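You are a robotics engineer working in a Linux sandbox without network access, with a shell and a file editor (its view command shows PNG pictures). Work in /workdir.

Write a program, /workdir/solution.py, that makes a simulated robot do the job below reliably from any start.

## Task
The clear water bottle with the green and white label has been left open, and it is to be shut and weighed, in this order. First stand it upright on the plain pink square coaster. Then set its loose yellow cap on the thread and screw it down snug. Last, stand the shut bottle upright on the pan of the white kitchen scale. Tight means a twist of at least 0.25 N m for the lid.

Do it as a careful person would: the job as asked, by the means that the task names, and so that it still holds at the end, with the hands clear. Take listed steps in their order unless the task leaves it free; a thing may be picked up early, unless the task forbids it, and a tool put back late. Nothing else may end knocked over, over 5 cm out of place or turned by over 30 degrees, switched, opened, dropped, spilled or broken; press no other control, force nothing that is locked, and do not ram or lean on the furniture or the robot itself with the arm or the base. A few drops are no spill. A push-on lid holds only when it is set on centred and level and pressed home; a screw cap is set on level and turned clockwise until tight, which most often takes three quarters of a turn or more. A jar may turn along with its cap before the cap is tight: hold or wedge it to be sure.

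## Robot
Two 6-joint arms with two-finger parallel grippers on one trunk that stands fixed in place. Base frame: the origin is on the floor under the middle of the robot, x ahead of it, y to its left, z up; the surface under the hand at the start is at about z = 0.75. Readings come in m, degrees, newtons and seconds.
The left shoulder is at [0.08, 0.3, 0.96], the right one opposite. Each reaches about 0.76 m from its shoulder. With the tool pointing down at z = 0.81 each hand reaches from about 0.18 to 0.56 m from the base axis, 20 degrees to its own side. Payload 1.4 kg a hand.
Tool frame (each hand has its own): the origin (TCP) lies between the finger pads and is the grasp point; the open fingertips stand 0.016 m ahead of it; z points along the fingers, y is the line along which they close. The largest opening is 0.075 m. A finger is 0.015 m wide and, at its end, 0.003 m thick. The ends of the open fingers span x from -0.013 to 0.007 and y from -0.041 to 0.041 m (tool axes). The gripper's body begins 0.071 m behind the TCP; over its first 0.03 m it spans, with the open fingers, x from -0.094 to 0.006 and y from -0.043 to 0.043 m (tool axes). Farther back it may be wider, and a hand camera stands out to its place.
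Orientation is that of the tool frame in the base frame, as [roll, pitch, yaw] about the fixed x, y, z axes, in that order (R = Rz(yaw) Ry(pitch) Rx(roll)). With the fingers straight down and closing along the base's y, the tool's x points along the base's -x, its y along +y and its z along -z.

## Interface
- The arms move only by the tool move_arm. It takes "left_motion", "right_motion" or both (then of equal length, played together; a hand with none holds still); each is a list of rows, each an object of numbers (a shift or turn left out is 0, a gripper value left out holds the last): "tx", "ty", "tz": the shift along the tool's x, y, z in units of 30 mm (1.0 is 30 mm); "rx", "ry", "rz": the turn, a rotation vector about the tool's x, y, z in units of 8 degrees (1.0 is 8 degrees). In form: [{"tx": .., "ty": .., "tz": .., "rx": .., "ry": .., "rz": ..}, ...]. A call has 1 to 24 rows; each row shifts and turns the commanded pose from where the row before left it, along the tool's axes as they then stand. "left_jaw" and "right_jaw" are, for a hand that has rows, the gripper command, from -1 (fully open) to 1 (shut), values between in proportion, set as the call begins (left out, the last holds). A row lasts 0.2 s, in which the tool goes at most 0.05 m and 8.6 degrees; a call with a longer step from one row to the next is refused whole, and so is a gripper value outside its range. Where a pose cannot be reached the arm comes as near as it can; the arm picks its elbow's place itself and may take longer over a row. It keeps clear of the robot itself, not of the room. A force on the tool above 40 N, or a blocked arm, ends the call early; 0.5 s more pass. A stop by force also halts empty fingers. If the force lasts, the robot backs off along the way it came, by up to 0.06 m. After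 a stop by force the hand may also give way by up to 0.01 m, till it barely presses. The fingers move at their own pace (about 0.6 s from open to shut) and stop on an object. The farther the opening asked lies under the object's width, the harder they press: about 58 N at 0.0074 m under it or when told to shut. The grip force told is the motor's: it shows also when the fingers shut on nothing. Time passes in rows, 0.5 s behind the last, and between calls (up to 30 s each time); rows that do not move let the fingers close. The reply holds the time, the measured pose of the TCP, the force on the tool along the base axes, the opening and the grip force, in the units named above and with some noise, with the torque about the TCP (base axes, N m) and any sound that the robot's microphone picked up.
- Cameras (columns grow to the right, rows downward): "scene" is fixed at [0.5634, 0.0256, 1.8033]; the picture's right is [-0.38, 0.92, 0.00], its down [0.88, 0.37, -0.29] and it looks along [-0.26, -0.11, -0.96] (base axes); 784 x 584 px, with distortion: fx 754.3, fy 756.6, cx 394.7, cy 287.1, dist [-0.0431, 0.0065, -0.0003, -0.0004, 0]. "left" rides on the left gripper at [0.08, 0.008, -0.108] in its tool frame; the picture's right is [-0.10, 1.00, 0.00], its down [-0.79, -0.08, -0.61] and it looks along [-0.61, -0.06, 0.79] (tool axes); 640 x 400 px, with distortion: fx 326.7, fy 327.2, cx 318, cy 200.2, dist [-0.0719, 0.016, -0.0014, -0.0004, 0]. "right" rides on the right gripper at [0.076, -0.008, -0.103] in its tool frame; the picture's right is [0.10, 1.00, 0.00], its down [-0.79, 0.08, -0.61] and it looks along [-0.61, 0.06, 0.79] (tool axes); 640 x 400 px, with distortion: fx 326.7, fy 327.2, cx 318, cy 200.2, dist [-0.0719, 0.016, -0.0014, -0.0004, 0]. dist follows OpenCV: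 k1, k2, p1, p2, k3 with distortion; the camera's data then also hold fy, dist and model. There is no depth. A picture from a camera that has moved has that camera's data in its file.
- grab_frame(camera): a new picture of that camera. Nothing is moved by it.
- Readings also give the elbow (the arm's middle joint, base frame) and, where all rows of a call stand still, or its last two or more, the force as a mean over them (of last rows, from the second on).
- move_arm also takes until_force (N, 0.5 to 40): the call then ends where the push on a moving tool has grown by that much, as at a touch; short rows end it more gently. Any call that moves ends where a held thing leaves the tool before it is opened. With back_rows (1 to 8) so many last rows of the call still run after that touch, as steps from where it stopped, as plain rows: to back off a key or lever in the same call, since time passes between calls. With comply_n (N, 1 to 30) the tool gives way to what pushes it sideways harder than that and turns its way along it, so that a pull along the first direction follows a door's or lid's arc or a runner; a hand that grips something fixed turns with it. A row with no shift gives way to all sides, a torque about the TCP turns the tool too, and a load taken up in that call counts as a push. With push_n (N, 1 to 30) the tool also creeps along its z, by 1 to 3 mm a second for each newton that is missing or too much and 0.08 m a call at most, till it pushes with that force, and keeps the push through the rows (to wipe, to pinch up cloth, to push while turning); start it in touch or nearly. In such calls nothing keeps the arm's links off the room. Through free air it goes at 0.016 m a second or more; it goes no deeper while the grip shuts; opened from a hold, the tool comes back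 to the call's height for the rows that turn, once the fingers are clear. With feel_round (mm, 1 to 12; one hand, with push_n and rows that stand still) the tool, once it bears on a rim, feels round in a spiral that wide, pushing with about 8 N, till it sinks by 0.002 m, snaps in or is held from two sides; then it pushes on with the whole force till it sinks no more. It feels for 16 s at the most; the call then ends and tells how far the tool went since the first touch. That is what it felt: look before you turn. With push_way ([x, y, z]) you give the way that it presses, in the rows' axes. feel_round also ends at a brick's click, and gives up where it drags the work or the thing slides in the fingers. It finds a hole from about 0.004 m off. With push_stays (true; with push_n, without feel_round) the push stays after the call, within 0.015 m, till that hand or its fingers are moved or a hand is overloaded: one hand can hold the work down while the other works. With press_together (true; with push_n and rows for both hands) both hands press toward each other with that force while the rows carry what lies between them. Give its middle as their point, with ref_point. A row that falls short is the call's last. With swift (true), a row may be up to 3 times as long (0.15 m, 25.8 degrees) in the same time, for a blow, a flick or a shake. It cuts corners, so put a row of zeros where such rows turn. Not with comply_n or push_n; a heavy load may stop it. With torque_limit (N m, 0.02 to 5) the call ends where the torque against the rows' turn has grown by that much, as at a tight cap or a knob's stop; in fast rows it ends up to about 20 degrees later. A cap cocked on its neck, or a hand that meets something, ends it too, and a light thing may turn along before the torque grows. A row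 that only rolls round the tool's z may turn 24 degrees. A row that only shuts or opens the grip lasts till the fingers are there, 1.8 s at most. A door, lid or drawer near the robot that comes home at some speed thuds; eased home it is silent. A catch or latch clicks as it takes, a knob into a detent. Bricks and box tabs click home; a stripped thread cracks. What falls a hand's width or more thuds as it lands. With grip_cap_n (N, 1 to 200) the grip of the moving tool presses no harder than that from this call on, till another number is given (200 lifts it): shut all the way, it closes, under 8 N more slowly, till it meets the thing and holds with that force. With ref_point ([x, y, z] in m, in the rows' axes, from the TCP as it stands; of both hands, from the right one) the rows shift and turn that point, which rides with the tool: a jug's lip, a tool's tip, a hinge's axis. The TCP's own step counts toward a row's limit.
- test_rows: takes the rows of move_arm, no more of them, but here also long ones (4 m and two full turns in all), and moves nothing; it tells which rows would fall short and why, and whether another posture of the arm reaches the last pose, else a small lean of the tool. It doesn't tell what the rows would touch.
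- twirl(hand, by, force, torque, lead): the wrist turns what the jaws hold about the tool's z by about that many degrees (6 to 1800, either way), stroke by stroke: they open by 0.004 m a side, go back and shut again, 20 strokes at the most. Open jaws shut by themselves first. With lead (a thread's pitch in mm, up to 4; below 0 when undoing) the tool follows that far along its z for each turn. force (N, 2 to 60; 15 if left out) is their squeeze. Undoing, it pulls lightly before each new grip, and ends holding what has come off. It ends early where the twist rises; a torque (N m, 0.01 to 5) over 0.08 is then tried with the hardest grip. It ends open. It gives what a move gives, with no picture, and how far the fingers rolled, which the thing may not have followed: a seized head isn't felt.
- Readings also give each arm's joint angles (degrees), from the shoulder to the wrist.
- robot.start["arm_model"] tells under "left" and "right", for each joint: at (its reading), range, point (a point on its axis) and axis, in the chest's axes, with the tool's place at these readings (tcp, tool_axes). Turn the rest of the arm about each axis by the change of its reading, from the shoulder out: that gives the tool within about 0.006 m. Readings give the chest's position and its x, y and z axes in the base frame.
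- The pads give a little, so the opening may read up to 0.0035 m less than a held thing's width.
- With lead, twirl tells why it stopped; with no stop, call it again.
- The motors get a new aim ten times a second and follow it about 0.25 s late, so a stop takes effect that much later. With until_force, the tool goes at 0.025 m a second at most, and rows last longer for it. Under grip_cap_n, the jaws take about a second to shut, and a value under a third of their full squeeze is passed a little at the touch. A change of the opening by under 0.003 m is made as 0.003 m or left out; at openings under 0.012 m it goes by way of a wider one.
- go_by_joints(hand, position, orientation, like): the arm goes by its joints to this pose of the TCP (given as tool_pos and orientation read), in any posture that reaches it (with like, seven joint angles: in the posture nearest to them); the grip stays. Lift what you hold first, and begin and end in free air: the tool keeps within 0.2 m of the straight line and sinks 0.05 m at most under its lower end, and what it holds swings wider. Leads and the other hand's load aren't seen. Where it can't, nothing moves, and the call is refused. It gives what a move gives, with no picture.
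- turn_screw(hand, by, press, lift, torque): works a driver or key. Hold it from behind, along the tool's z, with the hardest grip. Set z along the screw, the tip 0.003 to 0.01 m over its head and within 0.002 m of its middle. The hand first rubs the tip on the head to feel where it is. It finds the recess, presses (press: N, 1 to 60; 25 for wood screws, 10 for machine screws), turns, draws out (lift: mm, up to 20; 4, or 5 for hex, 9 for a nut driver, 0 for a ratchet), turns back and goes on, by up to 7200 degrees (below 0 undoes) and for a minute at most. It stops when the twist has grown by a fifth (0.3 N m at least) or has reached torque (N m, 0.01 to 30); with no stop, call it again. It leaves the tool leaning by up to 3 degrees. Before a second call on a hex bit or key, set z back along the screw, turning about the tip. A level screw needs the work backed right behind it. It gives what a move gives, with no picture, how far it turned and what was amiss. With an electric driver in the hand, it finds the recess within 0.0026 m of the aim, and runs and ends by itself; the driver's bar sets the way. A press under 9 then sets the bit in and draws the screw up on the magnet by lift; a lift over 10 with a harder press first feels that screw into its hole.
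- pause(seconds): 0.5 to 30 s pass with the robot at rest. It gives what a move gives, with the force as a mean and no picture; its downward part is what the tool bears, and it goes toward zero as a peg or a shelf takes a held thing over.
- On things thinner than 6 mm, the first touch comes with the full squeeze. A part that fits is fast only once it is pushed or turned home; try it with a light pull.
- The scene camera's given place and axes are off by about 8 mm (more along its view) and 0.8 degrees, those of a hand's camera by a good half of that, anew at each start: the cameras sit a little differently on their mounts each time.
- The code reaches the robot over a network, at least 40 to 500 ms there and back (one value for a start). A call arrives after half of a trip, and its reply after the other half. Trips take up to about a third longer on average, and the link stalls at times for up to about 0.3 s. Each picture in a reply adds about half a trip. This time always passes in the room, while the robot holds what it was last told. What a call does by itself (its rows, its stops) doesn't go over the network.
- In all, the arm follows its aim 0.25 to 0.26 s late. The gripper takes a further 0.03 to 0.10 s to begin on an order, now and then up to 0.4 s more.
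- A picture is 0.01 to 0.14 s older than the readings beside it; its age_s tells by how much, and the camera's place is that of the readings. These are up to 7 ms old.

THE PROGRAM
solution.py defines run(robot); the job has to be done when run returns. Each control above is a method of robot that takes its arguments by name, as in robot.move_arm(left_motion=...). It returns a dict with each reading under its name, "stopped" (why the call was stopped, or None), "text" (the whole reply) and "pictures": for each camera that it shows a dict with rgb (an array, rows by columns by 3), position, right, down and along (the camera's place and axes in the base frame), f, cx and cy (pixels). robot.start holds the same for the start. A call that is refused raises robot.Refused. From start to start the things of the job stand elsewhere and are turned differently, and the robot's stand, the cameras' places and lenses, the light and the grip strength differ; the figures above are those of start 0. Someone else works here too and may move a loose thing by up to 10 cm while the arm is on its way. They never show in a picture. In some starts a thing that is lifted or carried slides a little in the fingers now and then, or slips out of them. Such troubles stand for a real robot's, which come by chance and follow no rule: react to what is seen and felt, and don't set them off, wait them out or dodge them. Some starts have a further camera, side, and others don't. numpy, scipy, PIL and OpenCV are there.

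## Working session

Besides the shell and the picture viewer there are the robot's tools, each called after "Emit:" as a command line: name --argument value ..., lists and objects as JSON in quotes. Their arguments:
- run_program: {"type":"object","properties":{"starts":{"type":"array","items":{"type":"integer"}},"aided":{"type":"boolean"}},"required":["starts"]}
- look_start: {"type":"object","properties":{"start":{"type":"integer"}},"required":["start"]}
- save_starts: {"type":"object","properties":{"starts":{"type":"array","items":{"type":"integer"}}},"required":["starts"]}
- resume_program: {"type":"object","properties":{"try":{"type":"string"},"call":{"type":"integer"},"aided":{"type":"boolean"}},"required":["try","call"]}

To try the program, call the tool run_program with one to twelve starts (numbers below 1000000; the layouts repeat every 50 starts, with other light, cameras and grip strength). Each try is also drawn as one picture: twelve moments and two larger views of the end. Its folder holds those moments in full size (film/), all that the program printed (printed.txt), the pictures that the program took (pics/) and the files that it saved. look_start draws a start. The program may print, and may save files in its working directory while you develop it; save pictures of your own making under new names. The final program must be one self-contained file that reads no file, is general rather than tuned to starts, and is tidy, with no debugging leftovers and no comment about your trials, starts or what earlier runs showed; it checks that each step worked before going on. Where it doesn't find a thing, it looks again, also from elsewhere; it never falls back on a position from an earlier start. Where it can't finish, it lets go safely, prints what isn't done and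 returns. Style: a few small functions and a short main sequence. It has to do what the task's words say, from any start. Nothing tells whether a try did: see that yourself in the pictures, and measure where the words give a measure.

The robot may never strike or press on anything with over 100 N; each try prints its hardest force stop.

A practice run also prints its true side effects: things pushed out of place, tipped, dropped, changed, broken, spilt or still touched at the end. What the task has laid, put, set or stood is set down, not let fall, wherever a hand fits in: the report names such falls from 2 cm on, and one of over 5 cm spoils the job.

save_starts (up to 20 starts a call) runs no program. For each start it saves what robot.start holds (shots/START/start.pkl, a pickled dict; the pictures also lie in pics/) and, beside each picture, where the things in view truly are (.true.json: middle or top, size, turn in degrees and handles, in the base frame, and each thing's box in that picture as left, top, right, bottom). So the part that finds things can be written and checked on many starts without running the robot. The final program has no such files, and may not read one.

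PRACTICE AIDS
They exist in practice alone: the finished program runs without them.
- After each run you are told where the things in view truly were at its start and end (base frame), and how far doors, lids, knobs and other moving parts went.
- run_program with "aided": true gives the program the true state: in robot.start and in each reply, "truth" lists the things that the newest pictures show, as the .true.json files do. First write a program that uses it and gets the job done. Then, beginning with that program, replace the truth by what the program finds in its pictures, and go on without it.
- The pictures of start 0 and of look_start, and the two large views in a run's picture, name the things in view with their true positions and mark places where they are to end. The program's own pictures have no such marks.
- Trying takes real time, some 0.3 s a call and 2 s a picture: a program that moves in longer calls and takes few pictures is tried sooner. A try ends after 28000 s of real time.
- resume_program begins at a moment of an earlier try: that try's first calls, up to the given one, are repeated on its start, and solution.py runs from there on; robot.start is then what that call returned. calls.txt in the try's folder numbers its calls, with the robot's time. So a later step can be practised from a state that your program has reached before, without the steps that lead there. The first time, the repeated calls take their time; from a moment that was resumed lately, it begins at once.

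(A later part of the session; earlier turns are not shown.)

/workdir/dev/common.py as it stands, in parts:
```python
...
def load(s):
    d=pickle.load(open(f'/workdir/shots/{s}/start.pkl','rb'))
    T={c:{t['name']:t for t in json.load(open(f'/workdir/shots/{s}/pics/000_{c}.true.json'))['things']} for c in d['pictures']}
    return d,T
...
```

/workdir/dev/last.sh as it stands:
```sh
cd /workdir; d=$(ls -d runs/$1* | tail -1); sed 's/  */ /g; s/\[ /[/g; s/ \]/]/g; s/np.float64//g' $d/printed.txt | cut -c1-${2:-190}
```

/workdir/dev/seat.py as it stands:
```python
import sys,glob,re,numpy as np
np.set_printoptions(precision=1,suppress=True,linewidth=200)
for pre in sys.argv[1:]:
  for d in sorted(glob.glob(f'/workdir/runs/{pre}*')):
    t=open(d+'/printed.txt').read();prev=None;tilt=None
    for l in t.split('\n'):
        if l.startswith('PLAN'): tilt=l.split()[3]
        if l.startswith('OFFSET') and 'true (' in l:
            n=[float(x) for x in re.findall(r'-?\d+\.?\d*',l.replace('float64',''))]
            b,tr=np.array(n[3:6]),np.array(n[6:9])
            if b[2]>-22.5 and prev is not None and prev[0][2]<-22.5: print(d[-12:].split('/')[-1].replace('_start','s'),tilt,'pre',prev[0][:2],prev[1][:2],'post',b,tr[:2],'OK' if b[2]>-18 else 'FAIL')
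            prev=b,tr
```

```bash
cd /workdir; bash dev/last.sh 032_start37 160 | sed -n '/^ *9 /,/^ *14 /p'; bash dev/last.sh 032_start10 160 | sed -n '/^ *71 /,/^ *73 /p'; python3 - <<'E'
import pickle,numpy as np
np.set_printoptions(precision=0,suppress=True,linewidth=200)
import glob
for f in sorted(glob.glob('/workdir/runs/0[23]*/log.pkl')):
    M=pickle.load(open(f,'rb')).get('moves',[])
    for i,m in enumerate(M):
        if 'left the tool' in str(m['rd'].get('stopped')) and m['side']=='right':
            a,b=M[i-1],m;P=lambda m:np.array(m['rd']['right_tool_pos'])*1e3;B=lambda m:m['T']['water bottle']
            print(f.split('/')[3],'row',m['rd']['stopped'][15:17],'dt %.1f'%(b['rd']['time_s']-a['rd']['time_s']),'hand',P(b)-P(a),'gap',b['rd']['right_finger_gap'],'tilt',B(b).get('tilt'),B(M[i+1]).get('tilt'),'moved',(np.array(B(M[i+3])['centre'])-B(a)['centre'])*1e3,'z',B(a)['centre'][2],B(b)['centre'][2], b['rd']['text'][-0:][:0])
E
grep -n "held thing" -B1 -A12 runs/032_start37/printed.txt | head -0; ls runs/032_start37
```

```text
 9 ri grasp_bottle label 0.64 d[-0.3 -1.3 0.2] lean[-2.2 -0.7] err[-4.8 0.1 0.3] tilt 0
 r t31 lag [0.6 -0.3 1.2] [0. 0.2 0.2] gap 59.0 tz -0.11 [('wat', 0.857, 0, -153.0), ('lid', 0.756, 0, -90.0)]
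 10 ri label_in_hand label 0.60 d[0.8 -0.2 9.4] lean[-2.5 -0.1] err[-3. 0.9 -0.3] tilt 0
 r t33 lag [0.9 0.2 -0.5] [-0.1 0.2 0.2] gap 59.0 tz 0.01 [('wat', 0.88, 1, -153.0), ('lid', 0.756, 0, -90.0)]
 11 ri label_in_hand label 0.58 d[0.9 0.1 9.4] lean[-2.7 -0.3] err[-2.7 2.7 2.9] tilt 1
 12 sc bottle_from_above mouth 0.40 d[3.2 6.5 -0.] lean[0. 0.] err[0.5 9.2 -2.1] tilt 1
 13 sc follow coaster 0.65 d[-0.3 -0.1 0.] lean[0. 0.] err[-1.7 9. 1.] tilt 0
WAY [-126.9 101.9] shift [3.2 6.5] true [-125. 102.]
 r t36 lag [0.3 -0.1 0.1] [0. -0. -0.] gap 53.2 tz 0.03 [('wat', 0.859, 10, -144.0), ('lid', 0.756, 0, -90.0)]
Trouble: the right arm was stopped: stopped in row 6 (right hand): the held thing left the tool; the commanded pose is now the measured one
 l t38 lag [-0.1 0.7 -2.3] [-0.2 0.2 0.] gap 75.0 tz 0.04 [('wat', 0.859, 10, -144.0), ('lid', 0.756, 0, -90.0)]
 r t41 lag [0.6 -0.3 0.3] [0. -0. -0.1] gap 75.0 tz 0.06 [('wat', 0.858, 6, -144.0), ('lid', 0.756, 0, -90.0)]
 r t46 lag [1. -0.1 0.5] [0.3 -0.1 0.2] gap 75.0 tz 0.04 [('wat', 0.856, 0, -145.0), ('lid', 0.756, 0, -90.0)]
 14 sc follow coaster 0.65 d[-0. 0. 0.] lean[0. 0.] err[-1.5 9.1 1.] tilt 0
 71 ri grasp_bottle label 0.63 d[-0.8 0.1 0.3] lean[0.5 -0.2] err[-10.4 -2.1 -1.1] tilt 0
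 r t238 lag [1.3 -0.1 1.2] [0.2 -0. 0.1] gap 60.3 tz 0.07 [('wat', 0.858, 0, 166.0), ('lid', 0.962, 0, 6.0)]
 72 ri label_in_hand label 0.60 d[-0.7 1.3 9.7] lean[0. -0.2] err[-9. -0.1 -0.5] tilt 0
 r t241 lag [-0.3 -0. 0.3] [0. -0.1 -0.] gap 52.6 tz 0.05 [('wat', 0.858, 0, 169.0), ('lid', 0.962, 0, 9.0)]
Trouble: the right arm was stopped: stopped in row 8 (right hand): the held thing left the tool; the commanded pose is now the measured one
 l t242 lag [0. -0.9 -0.7] [-0.2 0.1 -0.2] gap 75.0 tz 0.0 [('wat', 0.858, 0, 169.0), ('lid', 0.962, 0, 9.0)]
 r t245 lag [-0.2 -0.5 -1.1] [-0.2 0.2 0.1] gap 74.6 tz 0.02 [('wat', 0.858, 0, 169.0), ('lid', 0.962, 0, 9.0)]
 r t251 lag [-1. 1.7 2.1] [0.4 -0.2 0.3] gap 74.6 tz -0.01 [('wat', 0.858, 0, 169.0), ('lid', 0.962, 0, 9.0)]
 73 sc follow scale 0.75 d[0. -0. 0.] lean[0. 0.] err[-3.3 0.3 0.] tilt None
021_start27 row 7  dt 3.1 hand [ 6. 12. 89.] gap 0.0398 tilt 0 0 moved [0. 0. 0.] z 0.857 0.856 
021_start4 row 7  dt 4.1 hand [15.  8. 84.] gap 0.0258 tilt 0 0 moved [5. 3. 0.] z 0.857 0.857 
022_start32 row 6  dt 3.0 hand [13.  1. 77.] gap 0.0408 tilt 3 4 moved [  0. -16.   0.] z 0.857 0.858 
027_start37 row 6  dt 2.9 hand [10.  9. 76.] gap 0.04 tilt 0 1 moved [-4.  3. -1.] z 0.857 0.857 
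027_start37 row 8  dt 3.9 hand [ 5.  9. 89.] gap 0.0283 tilt 0 0 moved [-1. -2.  0.] z 0.858 0.858 
027_start9 row 7  dt 2.8 hand [ 9. 10. 90.] gap 0.0396 tilt 0 0 moved [ 0. -1.  0.] z 0.858 0.858 
030_start10 row 6  dt 3.2 hand [12.  6. 74.] gap 0.0379 tilt 12 8 moved [-16.  25.   0.] z 0.857 0.859 
030_start10 row 6  dt 2.5 hand [11.  6. 70.] gap 0.0489 tilt 0 2 moved [-5.  7. -1.] z 0.857 0.856 
030_start10 row 6  dt 3.1 hand [11.  7. 73.] gap 0.041 tilt 0 0 moved [-1.  1. -1.] z 0.857 0.856 
030_start16 row 6  dt 3.2 hand [13.  9. 72.] gap 0.0358 tilt 1 1 moved [ 2. -1. -1.] z 0.857 0.857 
030_start7 row 7  dt 2.8 hand [10. 10. 83.] gap 0.0443 tilt 0 0 moved [-2. -2.  0.] z 0.858 0.858 
031_start16 row 5  dt 3.1 hand [15.  8. 65.] gap 0.0416 tilt 1 0 moved [10. -1. -1.] z 0.857 0.857 
032_start10 row 8  dt 2.6 hand [ 8.  8. 95.] gap 0.0526 tilt 0 0 moved [-3.  0.  0.] z 0.858 0.858 
032_start37 row 6  dt 3.2 hand [-29.  39.  42.] gap 0.0532 tilt 10 10 moved [-12.  20. -22.] z 0.88 0.859 
calls.txt
film
film.png
fits.png
log.pkl
pics
printed.txt
solution.py
```

```bash
cd /workdir; python3 dev/seat.py 032 030_start8 030_start14 030_start7| tr -s ' '; bash dev/last.sh 032_start12 160 | sed -n '/^ *33 /,/^ *50 /p' | grep -v "le cap"
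```

```text
032s10 30 pre [ 1.4 -0.4] [2. 0.3] post [ -0. -0. -13.6] [0. 0.] OK
032s12 30 pre [ 1.3 -0.8] [ 1. -1.] post [ 1.6 -0.2 -19.7] [-3. 0.1] FAIL
032s12 30 pre [2.2 0.3] [ 2. -0.] post [ 2.9 0.2 -20. ] [-1. 1.] FAIL
032s12 30 pre [-1.3 0.1] [-1. 0.] post [ -0.7 0.5 -21.2] [-6. 0.1] FAIL
032s12 30 pre [ 0.5 -0.7] [ 2. -1.] post [ 1.5 -0.2 -20. ] [-3. 0.1] FAIL
032s12 30 pre [ 1.6 -0.1] [ 2. -0.] post [ 3.7 -0.3 -19.8] [-2. 1.] FAIL
032s12 30 pre [-1.6 -0. ] [-1. 0.] post [ -0.9 0.2 -20.8] [-4. 0.1] FAIL
032s12 30 pre [ 0.9 -0.3] [ 1. -0.] post [ 1.3 0. -13.5] [0. 1.] OK
032s17 30 pre [-0.1 -0.3] [0. 0.] post [ -1.8 -1.3 -20.6] [-1.9 -1.2] FAIL
032s17 30 pre [1.2 0.5] [1. 0.1] post [ 0.1 -0.4 -13.9] [ 0.1 -1. ] OK
032s37 30 pre [ 0.1 -0.8] [-0.2 -1. ] post [ -0.1 -1. -14.3] [0.2 1. ] OK
032s7 30 pre [0.4 0.1] [0. 0.] post [ 0.3 0.2 -16.3] [-0.1 1. ] OK
032s9 30 pre [0.6 0.7] [1.1 0.9] post [ -0.1 1.3 -20.4] [-3.9 2.2] FAIL
032s9 30 pre [ 2. -0.4] [ 3. -0.2] post [ 1.3 0. -20.6] [-1.9 1.1] FAIL
032s9 30 pre [-0.5 0.8] [0.1 1. ] post [ -0. 0.3 -13.7] [0. 0.] OK
030s8 30 pre [ 0.1 -0.3] [-1. -0.1] post [ -0.8 -1.1 -21.5] [-3. -0.2] FAIL
030s8 30 pre [ 1.6 -1. ] [ 1.1 -0.9] post [ -0.6 0.3 -16.6] [-2. -0.1] OK
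030s14 30 pre [-0. -0.6] [ 0.2 -1. ] post [ -1.3 -0.4 -21.3] [-2. -0.3] FAIL
030s14 30 pre [0.8 0.3] [1. 0.2] post [ 0.2 0.4 -14.3] [-0.2 1. ] OK
030s7 30 pre [1.2 0.1] [0. 0.] post [ -0.8 0.1 -21.1] [-2.1 0.8] FAIL
030s7 30 pre [0.9 0.1] [1. 0.1] post [ 0.3 -0. -14.2] [-0.1 1. ] OK
 33 le seat_cap neck 0.55 d[-4.5 0.8 3.4] lean[0.3 1.7] err[-2. 2.8 3.9] tilt 0
 36 ri cap_to_ring bottle's axis 0.56 d[2.7 2.8 2.7] lean[-1.1 -0.] err[-9.5 11.9 3.2] tilt 0
 37 ri cap_to_ring cap in the hand 0.64 d[6.5 0.3 5.3] lean[0. 0.] err[-12.2 13.1 3.] tilt 0
 38 ri cap_to_ring cap in the hand 0.63 d[0. 0.2 -0.1] lean[0. 0.] err[-12.6 12.6 2.9] tilt 0
OFFSET left [-8.6 0.6 -27.9] both [-6.1 0.6 -32.1] true (array([-6. , 1.1, -32.5]), 0, 0)
 41 ri cap_to_ring bottle's axis 0.55 d[2.7 3. 2.5] lean[-1.1 -0.] err[-9.5 12.2 3.] tilt 0
 42 ri cap_to_ring cap in the hand 0.60 d[0.9 4.5 -2.5] lean[0. 0.] err[-10.8 15.6 2.9] tilt 0
 43 ri cap_to_ring cap in the hand 0.59 d[1.2 1.9 -0.2] lean[0. 0.] err[-11.8 13.7 2.7] tilt 0
OFFSET left [-3.6 -0.7 -20.5] both [1.3 -0.8 -24.2] true (array([1. , -1. , -24.5]), 0, 0)
 46 ri cap_to_ring bottle's axis 0.56 d[5.1 2.8 3.4] lean[1.1 -0.7] err[-11.1 12.9 2.9] tilt 2
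 47 ri cap_to_ring cap in the hand 0.62 d[2.3 6.5 -6.7] lean[0. 0.] err[-8.5 17.5 3.6] tilt 2
 48 ri cap_to_ring cap in the hand 0.61 d[1.2 2. -0.5] lean[0. 0.] err[-11.3 13.2 3.1] tilt 2
OFFSET left [-3.7 -0.1 -15.5] both [1.6 -0.2 -19.7] true (array([-3. , 0.1, -19.5]), 2, 2)
```

```bash
cd /workdir/dev; wc -l src/*.py; cat src/head.py; cat src/motion.py
```

```text
   54 src/debug.py
   19 src/draw.py
   25 src/exp1.py
   15 src/exp2.py
   29 src/exp3.py
   18 src/exp4.py
   42 src/gather.py
   56 src/head.py
  195 src/motion.py
  392 src/task.py
  207 src/vision.py
 1052 total
"""Stand the bottle on the coaster, screw its cap on, and stand it on the scale.

The arms are soft and their readings are some degrees off, so every fine move is steered by
the hand cameras, which match the outlines of the things and measure them against each other.
"""
from collections import namedtuple
from contextlib import suppress

import cv2
import numpy as np
from scipy.spatial.transform import Rotation

TABLE, SAFE_HEIGHT, OPEN = 0.75, 1.05, 0.075
LABEL_LOW, LABEL_HIGH, BODY_RADIUS = 0.0615, 0.1108, 0.032
RING_HEIGHT, RING_RADIUS, RING_HALF = 0.199, 0.0161, 0.0018
CAP_RADIUS, CAP_HALF, CAP_ROUND = 0.0154, 0.0064, 0.0008
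UP = np.array([0.0, 0.0, 1.0])
RANDOM = np.random.default_rng(0)
norm = np.linalg.norm


class Trouble(Exception):
    """A step did not come off."""


def unit(heading):
    return np.array([np.cos(np.radians(heading)), np.sin(np.radians(heading)), 0.0])


def turn(vector):
    return cv2.Rodrigues(np.asarray(vector, float))[0]


def rotvec(matrix):
    return Rotation.from_matrix(matrix).as_rotvec()


def tool_axes(heading, tilt):
    """Fingers closing level, leaning by tilt from straight down toward heading."""
    return Rotation.from_euler("ZY", [heading, -tilt], degrees=True).as_matrix() @ np.diag([-1.0, 1.0, -1.0])


def upward(pose):
    """The axis of a matched thing, whose pose is x, y, z, yaw, lean along x, lean along y."""
    return np.r_[pose[4:], 1] / norm(np.r_[pose[4:], 1])


def first(choices, what):
    for choice in choices:
        return choice
    raise Trouble(f"no posture reaches {what}")


def fanned(step, widest):
    """0, step, -step, 2 step, ..."""
    return np.array(sorted(range(widest, -widest - 1, -step), key=abs))


def camera_axes(picture):
    return np.array([picture["right"], picture["down"], picture["along"]])


class Arm:
    """One arm with its gripper and camera. Its joint angles are the motors' plus offsets learnt from pictures."""

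    JOINTS = [0, 1, 3, 4, 5, 6]
    STIFFNESS = np.array([80, 80, 80, 12.5, 11, 11])
    FRICTION = np.radians([0.25, 0.6, 0.55, 0.5, 0.4, 0.25])
    DOUBT = np.radians([0.3, 0.8, 0.6, 1.5, 1.5, 2.5])
    SPARE = np.radians([5, 5, 15, 5, 6, 5])
    RUN_UP = np.radians([1.2, -2, -1.5, 1.5, 2, 2])

    def __init__(self, robot, side, readings):
        self.robot, self.side, self.readings = robot, side, readings
        self.inward = 1 if side == "right" else -1
        model, chest = robot.start["arm_model"][side], np.array(robot.start["chest position"])
        self.q = self.zero = np.radians(model["at"])[self.JOINTS]
        self.limits = np.radians(model["range"])[self.JOINTS].T
        self.points = np.array(model["point"])[self.JOINTS] + chest
        self.axes = np.array([axis / norm(axis) for axis in np.array(model["axis"])[self.JOINTS]])
        self.tool = np.array(model["tcp"]) + chest, Rotation.from_matrix(np.array(model["tool_axes"]).T).as_matrix()
        self.offsets, self.lead, self.load = np.zeros(6), np.zeros(6), 0.0
        self.sent = p, R = self.reading()
        picture = robot.start["pictures"][side]
        self.mount = (picture["position"] - p) @ R, camera_axes(picture) @ R
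        self.lens, self.lens_score = self.mount[0], FINGERS.least_score

    def forward(self, q):
        """Position, axes and Jacobian of the tool."""
        R, shift, points, axes = np.eye(3), np.zeros(3), [], []
        for axis, point, angle in zip(self.axes, self.points, q - self.zero):
            points.append(R @ point + shift)
            axes.append(R @ axis)
            step = turn(axis * angle)
            R, shift = R @ step, shift + R @ (point - step @ point)
        p = R @ self.tool[0] + shift
        return p, R @ self.tool[1], np.hstack([np.cross(axes, p - points), axes]).T

    def solve(self, p, R, margin=0.0):
        """Joint angles for a pose, or None where it is out of reach."""
        q, weight = self.q, np.array([1, 1, 1, 0.2, 0.2, 0.2])
        for _ in range(30):
            at, axes, J = self.forward(q)
            error, J = weight * np.r_[p - at, rotvec(R @ axes.T)], weight[:, None] * J
            if norm(error) < 5e-5:
                room = np.minimum(q - self.offsets - self.limits[0], self.limits[1] - q + self.offsets)
                return q if all(room > margin * self.SPARE) else None
            step = np.linalg.solve(J.T @ J + 1e-4 * np.eye(6), J.T @ error)
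            q = q + step * min(1, 0.4 / np.abs(step).max())
            q[2] = max(q[2], 0.05)
        return None

    def reaches(self, p, R, margin=1.0):
        return self.solve(p, R, margin) is not None

    def read(self, name):
        return np.array(self.readings[f"{self.side}_{name}"])

    def reading(self):
        return self.read("tool_pos"), Rotation.from_euler("xyz", self.read("orientation"), degrees=True).as_matrix()

    def corrected(self, p, R):
        (p1, R1, _), (p0, R0, _) = self.forward(self.q), self.forward(self.q - self.offsets)
        return p + p1 - p0, R1 @ R0.T @ R

    def pose(self):
        return self.corrected(*self.reading())

    def aim(self):
        return self.forward(self.q)[:2]

    def heading(self):
        return np.degrees(np.arctan2(*self.aim()[1][:2, 1] * [-1, 1]))

    def heading_to(self, point):
        return np.degrees(np.arctan2(*(point - self.points[0])[1::-1]))

    def line(self, p, R, speed):
        """Joint angles along an eased straight line, or along a joint move where the line leaves the reach."""
        p0, R0 = self.aim()
        spin = rotvec(R @ R0.T)
        count = int(max(norm(p - p0), 0.3 * norm(spin)) / speed / 0.2) + 2
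        shares = 0.5 - 0.5 * np.cos(np.pi * np.arange(1, count + 1) / count)
        path = [self.solve(p0 + share * (p - p0), turn(share * spin) @ R0) for share in shares]
        if path[-1] is None:
            raise Trouble(f"the {self.side} hand does not reach {p.round(2)}")
        if any(q is None for q in path):
            return [self.q + share * (path[-1] - self.q) for share in shares]
        return path

    def rows_to(self, q):
        """Rows that bring the joints to q, leading them by their friction and by their sag under the load."""
        self.lead = np.clip(self.lead + 4 * (q - self.q), -self.FRICTION, self.FRICTION)
        self.q = q
        p, R, _ = self.forward(q - self.offsets + self.lead + self.load * self.forward(q)[2][2] / self.STIFFNESS)
        shift, spin = (p - self.sent[0]) @ self.sent[1], rotvec(self.sent[1].T @ R)
        self.sent = p, R
        parts = int(max(norm(shift) / 0.048, np.degrees(norm(spin)) / 8.4)) + 1
        steps = [np.r_[turn(-spin * i / parts) @ shift / 0.03, np.degrees(spin) / 8] / parts for i in range(parts)]
        return [dict(zip(("tx", "ty", "tz", "rx", "ry", "rz"), step.tolist())) for step in steps]

    def send(self, rows, more=False, **options):
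        self.readings.update(self.robot.move_arm(**{f"{self.side}_motion": rows}, **options))
        if self.readings["stopped"] or "short by" in self.readings["text"]:
            shortfall = norm(self.sent[0] - self.reading()[0])
            self.q = np.radians(self.read("joint angles"))[self.JOINTS] + self.offsets
            self.sent, self.lead = self.reading(), np.zeros(6)
            if self.readings["stopped"] or shortfall > 0.02 or more:
                raise Trouble(f"the {self.side} arm was stopped: {self.readings['stopped'] or 'it fell short'}")

    def play(self, path):
        rows = [row for q in path for row in self.rows_to(q)]
        for first_row in range(0, len(rows), 24):
            self.send(rows[first_row:first_row + 24], more=first_row + 24 < len(rows))

    def move(self, p, R=None, speed=0.12):
        self.play(self.line(p, self.aim()[1] if R is None else R, speed))

    def move_toward(self, p, tilt, speed):
        """Go as far as the arm reaches toward a place and a tilt."""
        (p0, R0), R = self.aim(), self.aim()[1] if tilt is None else tool_axes(self.heading(), tilt)
        poses = ((p0 + share * (p - p0), turn(share * rotvec(R @ R0.T)) @ R0) for share in np.linspace(1, 0, 9))
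        self.move(*next((pose for pose in poses if self.reaches(*pose, 0.1)), (p0, R0)), speed)

    def nudge(self, shift):
        """A fine shift, by way of a rise and a new descent, so that friction holds each joint back alike every time."""
        p, R = self.aim()
        q = self.line(p + shift, R, 1.0)[-1]
        self.play([q + share * self.RUN_UP for share in (0.5, 1, 1, 0.9, 0.65, 0.35, 0.1, 0)])

    def swing(self, pivot, angle):
        """Turn the hand about the upright through the pivot."""
        p, R = self.aim()
        spins = [turn(np.radians(part) * UP) for part in np.linspace(0, angle, int(abs(angle) / 6) + 2)[1:]]
        path = [self.solve(pivot + spin @ (p - pivot), spin @ R) for spin in spins]
        self.play([q for q in path if q is not None] or [self.q])

    def overhead(self, p, heading):
        """A pose clear of all that stands on the table, over p or drawn back from it."""
        poses = ((np.r_[p[:2], SAFE_HEIGHT] - back * unit(self.heading_to(p)), tool_axes(heading, tilt))
                 for back in np.arange(0, 0.3, 0.015) for tilt in (35, 48, 25))
        return first((pose for pose in poses if self.reaches(*pose)), "the air over the table")

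    def travel(self, p, heading, tilt, speed=0.25):
        if self.aim()[0][2] < SAFE_HEIGHT - 0.04:
            self.move(*self.overhead(self.aim()[0], self.heading()), speed)
        if p[2] < SAFE_HEIGHT - 0.04:
            self.move(*self.overhead(p, heading), speed)
        self.move(p, tool_axes(heading, tilt), speed)

    def park(self):
        """Go out of the way, and give the pose anew so that the robot's command is the one kept here."""
        self.travel(np.array([0.26, -0.5 * self.inward, 1.04]), -10 * self.inward, 27)
        self.sent = p, R = self.forward(self.q - self.offsets)[:2]
        angles = Rotation.from_matrix(R).as_euler("xyz", degrees=True)
        self.readings.update(self.robot.go_by_joints(hand=self.side, position=p.tolist(), orientation=angles.tolist()))

    def grip(self, gap, force=25):
        """Set the opening, and tell the one reached."""
        rows = [{"tx": 0.0}] * (7 if gap < self.read("finger_gap") - 0.005 else 2)
        self.send(rows, grip_cap_n=force, **{f"{self.side}_jaw": 1 - 2 * gap / OPEN})
        return self.read("finger_gap")

    def picture(self):
        return self.robot.grab_frame(camera=self.side)["pictures"][self.side]

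    def look(self):
        picture = self.picture()
        R = camera_axes(picture).T @ self.mount[1]
        p, R = self.corrected(picture["position"] - R @ self.mount[0], R)
        return View(picture, p + R @ self.lens, self.mount[1] @ R.T)

    def sight(self, thing, guess, reach):
        """Where a thing is. Its height is known and it stands level, so what it shows otherwise is the joints' error."""
        view = self.look()
        pose = view.find(thing, guess, [reach, reach, min(0.04, 0.7 * reach)], 0.14)
        p, _, J = self.forward(self.q)
        shifts = J[:3] + np.cross(J[3:].T, pose[:3] - p).T
        along = (pose[:3] - view.position) * [1, 1, 0] / norm((pose[:3] - view.position)[:2])
        noise = np.array([0.003, 0.01 if thing is BOTTLE else 0.1])
        effects = np.array([shifts[2], along @ J[3:]]) * self.DOUBT / noise[:, None]
        errors = np.array([guess[2] - pose[2], along @ np.cross(upward(pose), UP)]) / noise
        change = self.DOUBT * (effects.T @ np.linalg.solve(effects @ effects.T + np.eye(2), errors))
        self.offsets, self.q = self.offsets + change, self.q + change
        return np.r_[(pose[:3] + shifts @ change)[:2], guess[2]]

    def find_lens(self):
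        """The camera's true place on the hand follows from where it shows the open fingertips."""
        score, pose = View(self.picture(), *self.mount).match(FINGERS, np.zeros(3), 0.018, 0.0)
        if score > self.lens_score:
            self.lens, self.lens_score = self.mount[0] - pose[:3], score
```

```bash
cd /workdir/dev; cat src/task.py
```

```text
BOTTLE_WEIGHT, CARRY_HEIGHT, CARRY_SAG = 4.9, 0.022, 0.005
BOTTLE_SQUEEZE, BOTTLE_HELD, BOTTLE_FORCE = 0.053, 0.056, 200
LABEL_TO_GRIP, LABEL_TO_HOLD, LABEL_TO_RING = 0.043 * UP, 0.024 * UP, (RING_HEIGHT - LABEL_LOW) * UP
CAP_HOVER, CAP_SEATED, CAP_LOOSE, TIGHT = 0.027, 0.015, 0.05, 0.45
FINGER_CORNER, LEVEL, SURE = np.array([0.007, 0, 0.016]), np.array([1, 1, 0]), 0.5


class Job:
    """The two arms, and what is known so far. The bottle's place is the middle of its label's foot."""

    def __init__(self, robot):
        readings = dict(robot.start)
        self.robot, self.left, self.right = robot, Arm(robot, "left", readings), Arm(robot, "right", readings)
        self.places, self.bottle, self.misled = {}, None, False
        self.cap_grip, self.capped, self.steps_done = None, False, 0


# Looking for things

def fixed_view(job, camera="scene"):
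    picture = job.robot.grab_frame(camera=camera)["pictures"][camera]
    return View(picture, np.array(picture["position"]), camera_axes(picture))


def views(job, fixed):
    """Views from one place after another, each with the doubt about its height."""
    for camera in sorted(set(job.robot.start["pictures"]) - {"left", "right"}) if fixed else ():
        yield fixed_view(job, camera), 0.0
    for arm in (job.right, job.left):
        for heading in arm.inward * np.array([30, 52, 8]):
            arm.travel(np.r_[arm.points[0][:2], 1.06] + 0.26 * unit(heading), heading, 33)
            view = arm.look()
            arm.park()
            yield view, 0.04


def survey(job, thing, middle=(0.5, 0), reach=(0.3, 0.48)):
    """Roughly where a thing is, looking from elsewhere as long as it is in doubt."""
    best, place = thing.least_score, None
    for view, doubt in views(job, thing is not BOTTLE):
        score, pose = view.match(thing, np.r_[middle, thing.height], np.r_[reach, doubt], 3 * doubt)
        if score > best:
            best, place = score, np.r_[pose[:2], thing.height]
        if best > (0.3 if thing is BOTTLE else SURE):
            break
    if place is None:
        raise Trouble(f"the {thing.name} is nowhere to be seen")
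    return place


def follow(job, view, target):
    """Whether the target shows where it was, or clearly near by, which is then noted as its place."""
    for reach, least in ((0.008, target.least_score), (0.13, SURE)):
        score, pose = view.match(target, job.places[target], reach * LEVEL, 0.0)
        if score > least:
            if reach > 0.1:
                job.places[target] = pose[:3]
            return True
    return False


def find_target(job, target):
    if target not in job.places:
        job.places[target] = survey(job, target)
    elif not follow(job, fixed_view(job), target):
        job.places[target] = survey(job, target, job.places[target][:2], (0.13, 0.13))
    return job.places[target]


def bottle_from_above(job, view, guess, reach):
    """The bottle's place as its cap shows it or, while it is open, its ring; None if that does not show."""
    for thing, rise in [(CAP, 0.009)] * job.capped + [(MOUTH, 0.002)]:
        score, pose = view.match(thing, guess + LABEL_TO_RING + rise * UP, reach * LEVEL, 0.0)
        if score > thing.least_score:
            return np.r_[pose[:2], guess[2]]
    return None


def find_bottle(job, target):
    """Where the bottle stands, on the target or else on the table: as the scene camera shows it, unless that has misled."""
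    on_target, bottle = job.places[target] + LABEL_LOW * UP, None
    if not job.misled:
        view = fixed_view(job)
        for guess, reach in ((on_target, 0.04), (job.bottle, 0.12), (np.array([0.57, -0.03, BOTTLE.height]), 0.29)):
            if bottle is None and guess is not None:
                bottle = bottle_from_above(job, view, guess, reach)
    if bottle is None:
        bottle = survey(job, BOTTLE)
    job.misled = False
    job.bottle = np.r_[bottle[:2], BOTTLE.height]
    return np.r_[bottle[:2], on_target[2]] if norm((bottle - on_target) * LEVEL) < 0.07 else job.bottle


def stand_off(arm, point, height, backs, headings, tilts):
    """The first posture in reach that faces a point from some way back."""
    spots = ((np.r_[point[:2], height] - back * unit(heading), heading, tilt) for back in backs for heading in headings for tilt in tilts)
    return first((spot for spot in spots if arm.reaches(spot[0], tool_axes(*spot[1:]))), "a place to look from")


# The bottle

def side_poses(arm, point, tilts=(76, 82, 87)):
    """Headings and tilts with which the hand can come at the bottle, take it and lift it, the best first."""
    point = np.r_[point[:2], BOTTLE.height] + LABEL_TO_GRIP
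    for margin, beyond in ((1.0, 0.01), (0.3, -0.008)):
        for tilt in tilts if beyond > 0 else tilts[::-1]:
            for heading in arm.heading_to(point) + arm.inward * fanned(5, 70):
                shifts = 0.05 * UP + beyond * unit(heading), -0.06 * unit(heading)
                if all(arm.reaches(point + shift, tool_axes(heading, tilt), margin) for shift in shifts):
                    yield heading, tilt


def side_pose(*where):
    return first(side_poses(*where), "the bottle from the side")


def face_bottle(arm, bottle):
    """Look at the bottle from above, then from low down with all of it in view, and tell where it is."""
    headings = side_pose(arm, bottle)[0] + arm.inward * fanned(10, 40)
    for height, nearest, tilts in ((1.04, 0.17, (22, 29, 36)), (bottle[2] + 0.135, 0.135, (50,))):
        arm.travel(*stand_off(arm, bottle, height, nearest + np.arange(0, 0.2, 0.02), headings, tilts))
        guess, bottle = bottle, arm.sight(BOTTLE, bottle, 0.12)
    if norm(bottle - guess) > 0.045:
        raise Trouble("the bottle has been moved")
    return bottle


def grasp_bottle(arm, bottle, rise):
    heading, tilt = side_pose(arm, bottle)
    R = tool_axes(heading, tilt)
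    arm.move(bottle + rise - 0.06 * unit(heading), R)
    bottle = arm.sight(LABEL, bottle, 0.06)
    for back in (0.03, 0.0):
        spots = (bottle + rise - (back + short) * unit(heading) for short in np.arange(0, 0.011, 0.002))
        arm.move(first((p for p in spots if arm.reaches(p + 0.04 * UP + 0.002 * unit(heading), R, 0)), "the bottle"), R, 0.06)
        bottle = arm.look().find(LABEL, bottle, [0.012, 0.012, 0.005], 0.12)[:3]
    if not BOTTLE_HELD < arm.grip(BOTTLE_SQUEEZE, BOTTLE_FORCE) < 0.068:
        raise Trouble("the fingers missed the bottle")
    return tilt


def label_in_hand(arm):
    return arm.look().find(LABEL, arm.pose()[0] - LABEL_TO_GRIP - 0.01 * UP, [0.015, 0.015, 0.025], 0.14)[:3]


def carry(job, arm, target, tilt):
    """Take the held bottle to just over the target, in stages that make up for slides in the fingers and for a moved target."""
    height, shift = target.height + CARRY_HEIGHT + LABEL_LOW, np.zeros(3)
    label = label_in_hand(arm)
    arm.load = BOTTLE_WEIGHT
    arm.move(arm.aim()[0] + (height + CARRY_SAG - label[2]) * UP, speed=0.04)
    for _ in range(10):
        label, view = label_in_hand(arm) - CARRY_SAG * UP, fixed_view(job)
        seen = bottle_from_above(job, view, label + shift, 0.05)
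        shift = shift if seen is None else seen - label
        job.bottle = np.r_[(label + shift)[:2], BOTTLE.height]
        follow(job, view, target)
        way = (job.places[target] - label - shift) * LEVEL
        print("WAY", way[:2] * 1e3, "shift", shift[:2] * 1e3, "true", true_miss(target))
        if norm(way) < 0.005:
            break
        p = arm.pose()[0] + way * min(1, 0.11 / norm(way)) + (height - label[2]) * UP
        arm.move(p, tool_axes(side_pose(arm, p, (tilt,))[0] if norm(way) > 0.02 else arm.heading(), tilt), 0.06)
    return label_in_hand(arm)[2] - LABEL_LOW - target.height


def set_down(arm, drop):
    """Lower the bottle, then stop bearing its weight till the hand sinks no more."""
    arm.move(arm.aim()[0] - drop * UP, speed=0.025)
    arm.load = 0.0
    for _ in range(5):
        p = arm.pose()[0]
        arm.move(p)
        if p[2] - arm.pose()[0][2] < 0.004:
            return


def back_off(arm):
    away = -unit(arm.heading())
    arm.grip(OPEN)
    arm.move_toward(arm.pose()[0] + 0.06 * away, None, 0.05)
    arm.move_toward(arm.aim()[0] + 0.06 * UP + 0.04 * away, 55, 0.12)


def stand_on(job, target, tolerance):
    """Move the bottle till it is seen standing in the middle of the target, and tell where it stands."""
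    for attempt in range(4):
        place, bottle = find_target(job, target), find_bottle(job, target)
        print("MISS", (place - bottle)[:2] * 1e3, true_miss(target))
        if norm((place - bottle) * LEVEL) < tolerance * (1 + attempt / 4):
            return bottle
        arm = first((arm for arm in (job.right, job.left) if all(any(side_poses(arm, point)) for point in (bottle, place))), "the bottle")
        job.misled = True
        bottle = face_bottle(arm, bottle)
        job.misled = False
        tilt = grasp_bottle(arm, bottle, LABEL_TO_GRIP)
        set_down(arm, carry(job, arm, target, tilt))
        back_off(arm)
        arm.park()
    raise Trouble(f"the bottle is not in the middle of the {target.name}")


# The cap

def hand_at_cap(cap, heading, tilt, depth=0.002):
    """The pose in which the lowest corners of the fingertips lie this deep under the cap's middle."""
    R = tool_axes(heading, tilt)
    return cap - 0.003 * unit(heading) - depth * UP - R @ FINGER_CORNER, R


def plan_stroke(arm, neck, limit):
    """The first heading, the tilt and the angle of the longest clockwise stroke in reach that begins under the limit."""
    plans, shifts = [], (0.01 * UP, 0.04 * UP + 0.008 * unit(arm.heading_to(neck)))
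    for tilt in (30, 35, 40, 45, 50):
        headings = [heading for heading in arm.heading_to(neck) + np.arange(-45, 46, 5) if heading < limit
                    and all(arm.reaches(*hand_at_cap(neck + shift, heading, tilt), 0.7) for shift in shifts)]
        if len(headings) > 3:
            plans.append((min(round(np.ptp(headings)), 40), -tilt, max(headings), min(np.ptp(headings), 60)))
    _, tilt, heading, angle = first(sorted(plans, reverse=True), "the neck")
    return heading, -tilt, angle


def cap_in_hand(arm, view):
    p, R = arm.pose()
    return view.find(CAP_NEAR, p + R @ [0.003, 0, 0.016], 0.012, 0.05)[:3]


def take_hold(arm, thing, cap, posture, depth, force):
    """Centre the open fingers on the cap, shut them, and tell where the cap is."""
    for attempt in range(6):
        seen = arm.look().find(thing, cap, [0.015, 0.015, 0.007], 0.02)[:3]
        cap = seen if norm(seen - cap) > 0.005 else (seen + cap) / 2
        error = hand_at_cap(cap, *posture, depth)[0] - arm.pose()[0]
        print("REGRIP", error * 1e3)
        if norm(error[:2]) < 0.0028 and abs(error[2]) < 0.0022 + 0.0003 * attempt:
            break
        arm.nudge(error * (1 if norm(error) > 0.006 else 0.8))
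    if not 0.026 < arm.grip(0.0, force) < 0.035:
        raise Trouble("the fingers missed the cap")
    return cap


def pick_cap(job, arm, cap, bottle, tilt):
    """Take the cap with the fingers leaning as they will over the bottle, so that it stays level."""
    def clearance(heading):
        return min(norm((cap + along * unit(heading) - bottle)[:2]) for along in np.linspace(-0.25, 0.04, 15))

    headings = [h for h in arm.heading_to(cap) + fanned(10, 60) if arm.reaches(*hand_at_cap(cap, h, tilt))]
    heading = first(sorted(headings, key=lambda h: -min(clearance(h), 0.1)), "the cap")
    arm.travel(cap + 0.11 * UP - 0.04 * unit(heading), heading, 25)
    seen = arm.look().find(CAP, cap, [0.12, 0.12, 0.025], 0.05)[:3]
    if norm((seen - cap)[:2]) > 0.045:
        raise Trouble("the cap has been moved")
    arm.grip(0.058)
    for rise in (0.025, 0.008):
        arm.move(*hand_at_cap(seen + rise * UP, heading, tilt), 0.06)
        seen = arm.look().find(CAP_NEAR, seen, 0.02, 0.05)[:3]
    arm.move(arm.aim()[0] + hand_at_cap(seen, heading, tilt)[0] - arm.pose()[0], speed=0.02)
    take_hold(arm, CAP_NEAR, seen, (heading, tilt), 0.002, 25)
    job.cap_grip, job.capped = (arm.aim()[0], heading, tilt), True
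    arm.move(arm.aim()[0] + 0.015 * UP, speed=0.03)
    p, R = arm.pose()
    beyond_tips = ((cap_in_hand(arm, arm.look()) - p) @ R - FINGER_CORNER) @ [0.85, 0, 0.53]
    print("NOTE slip", beyond_tips * 1e3, arm.read("finger_gap") * 1e3)
    if beyond_tips > 0.0042 or arm.read("finger_gap") < 0.029:
        raise Trouble("the cap sits badly in the fingers")


def cap_to_ring(arm, watcher, bottle, neck):
    """From the held cap to the ring on the neck. Each of the two cameras tells the part across its line of sight."""
    view, side = arm.look(), watcher.look()
    cap, ring = cap_in_hand(arm, view), view.find(RING, neck, [0.008, 0.008, 0.0025], 0.03)[:3]
    body = side.find(AXIS, bottle, 0.018, 0.1)
    skirt = body[:3] + (LABEL_TO_RING[2] + CAP_HOVER) * upward(body)
    for reach in (0.018, [0.002, 0.002, 0.007]):
        skirt = side.find(CAP_SKIRT, skirt, reach, 0.0)[:3]
        over = body[:3] + (skirt - body[:3])[2] * upward(body)
        ways = np.cross(UP, [cap - view.position, skirt - side.position])
        level = np.linalg.solve(ways[:, :2], [ways[0] @ (ring - cap), ways[1] @ (over - skirt)])
        skirt[:2] = over[:2] - level
    offset = np.r_[level, (body[:3] + LABEL_TO_RING - skirt)[2]]
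    M = turn([0, 0, -np.radians(arm.heading())])
    print("OFFSET left", M @ (ring - cap) * 1e3, "both", M @ offset * 1e3, "true", true_offset(arm))
    return offset


def seat_cap(arm, watcher, bottle, neck, heading, tilt):
    """Centre the cap over the neck and lower it. If it stays on the rim, try a little nearer and a little farther."""
    arm.travel(hand_at_cap(neck + (CAP_HOVER + 0.008) * UP, heading, tilt)[0], heading, tilt, 0.12)
    neck = arm.look().find(RING, neck, [0.015, 0.015, 0.008], 0.03)[:3]
    for nearer in (0.0005, 0.0015, -0.0007, 0.001, 0.0027, -0.002):
        for attempt in range(10):
            error = cap_to_ring(arm, watcher, bottle, neck) + CAP_HOVER * UP - nearer * unit(heading)
            if norm(error[:2]) < 0.001 + 0.0001 * attempt and abs(error[2]) < 0.004:
                break
            arm.nudge(error * (1 if norm(error) > 0.006 else 0.75))
        drop = (CAP_HOVER - error[2] - CAP_SEATED + 0.002) * UP
        arm.move(arm.aim()[0] - drop, speed=0.012)
        offset = cap_to_ring(arm, watcher, bottle, neck)
        if norm(offset[:2]) < 0.003 and -offset[2] < CAP_SEATED + 0.003:
            return
        arm.nudge(drop)
    raise Trouble("the cap does not go onto the neck")


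def screw_down(arm, cap, heading, tilt, angle):
    """Turn the cap clockwise, stroke by stroke, till the twist on the hand shows that it is tight."""
    steps = int(angle / 10)
    for turned in np.arange(0, 900, angle):
        cap = take_hold(arm, CAP_TOP, cap, (heading, tilt), 0.004, 25 if turned < 450 else 35)
        pivot = cap + arm.aim()[0] - arm.pose()[0]
        for _ in range(steps):
            arm.swing(pivot, -angle / steps)
            if arm.read("torque")[2] > TIGHT:
                return
        arm.grip(CAP_LOOSE)
        arm.swing(pivot, angle)
    raise Trouble("the cap does not come tight")


def shut_bottle(job, bottle):
    holder, turner = job.right, job.left
    limit = side_pose(holder, bottle)[0] - 50
    heading, tilt, _ = plan_stroke(turner, bottle + LABEL_TO_RING, limit)
    turner.travel(*stand_off(turner, bottle, 1.06 - 0.003 * tilt, (0.1, 0.08, 0.13), heading + fanned(10, 40), (tilt,)))
    neck = turner.sight(BOTTLE, bottle, 0.07) + LABEL_TO_RING
    heading, tilt, angle = plan_stroke(turner, neck, limit)
    print("PLAN", limit + 50, heading, tilt, angle)
    job.capped = job.capped and bool(turner.look().match(CAP_TOP, neck + 0.012 * UP, [0.008, 0.008, 0.005], 0.03)[0] > SURE)
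    turner.park()
    cap = None if job.capped else survey(job, CAP)
    bottle = face_bottle(holder, bottle)
    if job.capped:
        turner.grip(CAP_LOOSE)
        turner.travel(hand_at_cap(neck + CAP_HOVER * UP, heading, tilt)[0], heading, tilt)
    else:
        pick_cap(job, turner, cap, bottle, tilt)
        seat_cap(turner, holder, bottle, neck, heading, tilt)
        job.cap_grip = None
        turner.grip(CAP_LOOSE)
    grasp_bottle(holder, bottle, LABEL_TO_HOLD)
    screw_down(turner, neck + CAP_SEATED * UP, heading, tilt, angle)
    turner.grip(OPEN)
    turner.park()
    back_off(holder)
    holder.park()


def let_go(job):
    """Put down what the hands still hold, and draw them back."""
    for arm in (job.left, job.right):
        gap = arm.read("finger_gap")
        if job.cap_grip and arm is job.left and gap > 0.026:
            if norm(arm.aim()[0] - job.cap_grip[0]) > 0.03:
                arm.travel(job.cap_grip[0] + 0.02 * UP, *job.cap_grip[1:], 0.12)
            arm.move(job.cap_grip[0], speed=0.02)
            job.capped = False
        if arm.load and gap > BOTTLE_HELD:
            set_down(arm, 0.02)
        job.cap_grip, arm.load = None, 0.0
        if arm.aim()[1][2, 2] > -0.45:
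            back_off(arm)
        arm.grip(OPEN)
        arm.park()


def work(job):
    if job.steps_done < 2:
        job.steps_done = 0
        bottle = stand_on(job, COASTER, 0.01)
        job.steps_done = 1
        shut_bottle(job, bottle)
        job.steps_done = 2
    stand_on(job, SCALE, 0.025)


def run(robot):
    job = Job(robot)
    job.left.find_lens()
    job.right.find_lens()
    for _ in range(RETRIES):
        try:
            let_go(job)
            return work(job)
        except (Trouble, robot.Refused) as trouble:
            print(f"Trouble: {trouble}")
    with suppress(Trouble, robot.Refused):
        let_go(job)
    steps = "stand the bottle on the coaster", "screw the cap on", "stand the bottle on the scale"
    print("Not done:", ", ".join(steps[job.steps_done:]))
```

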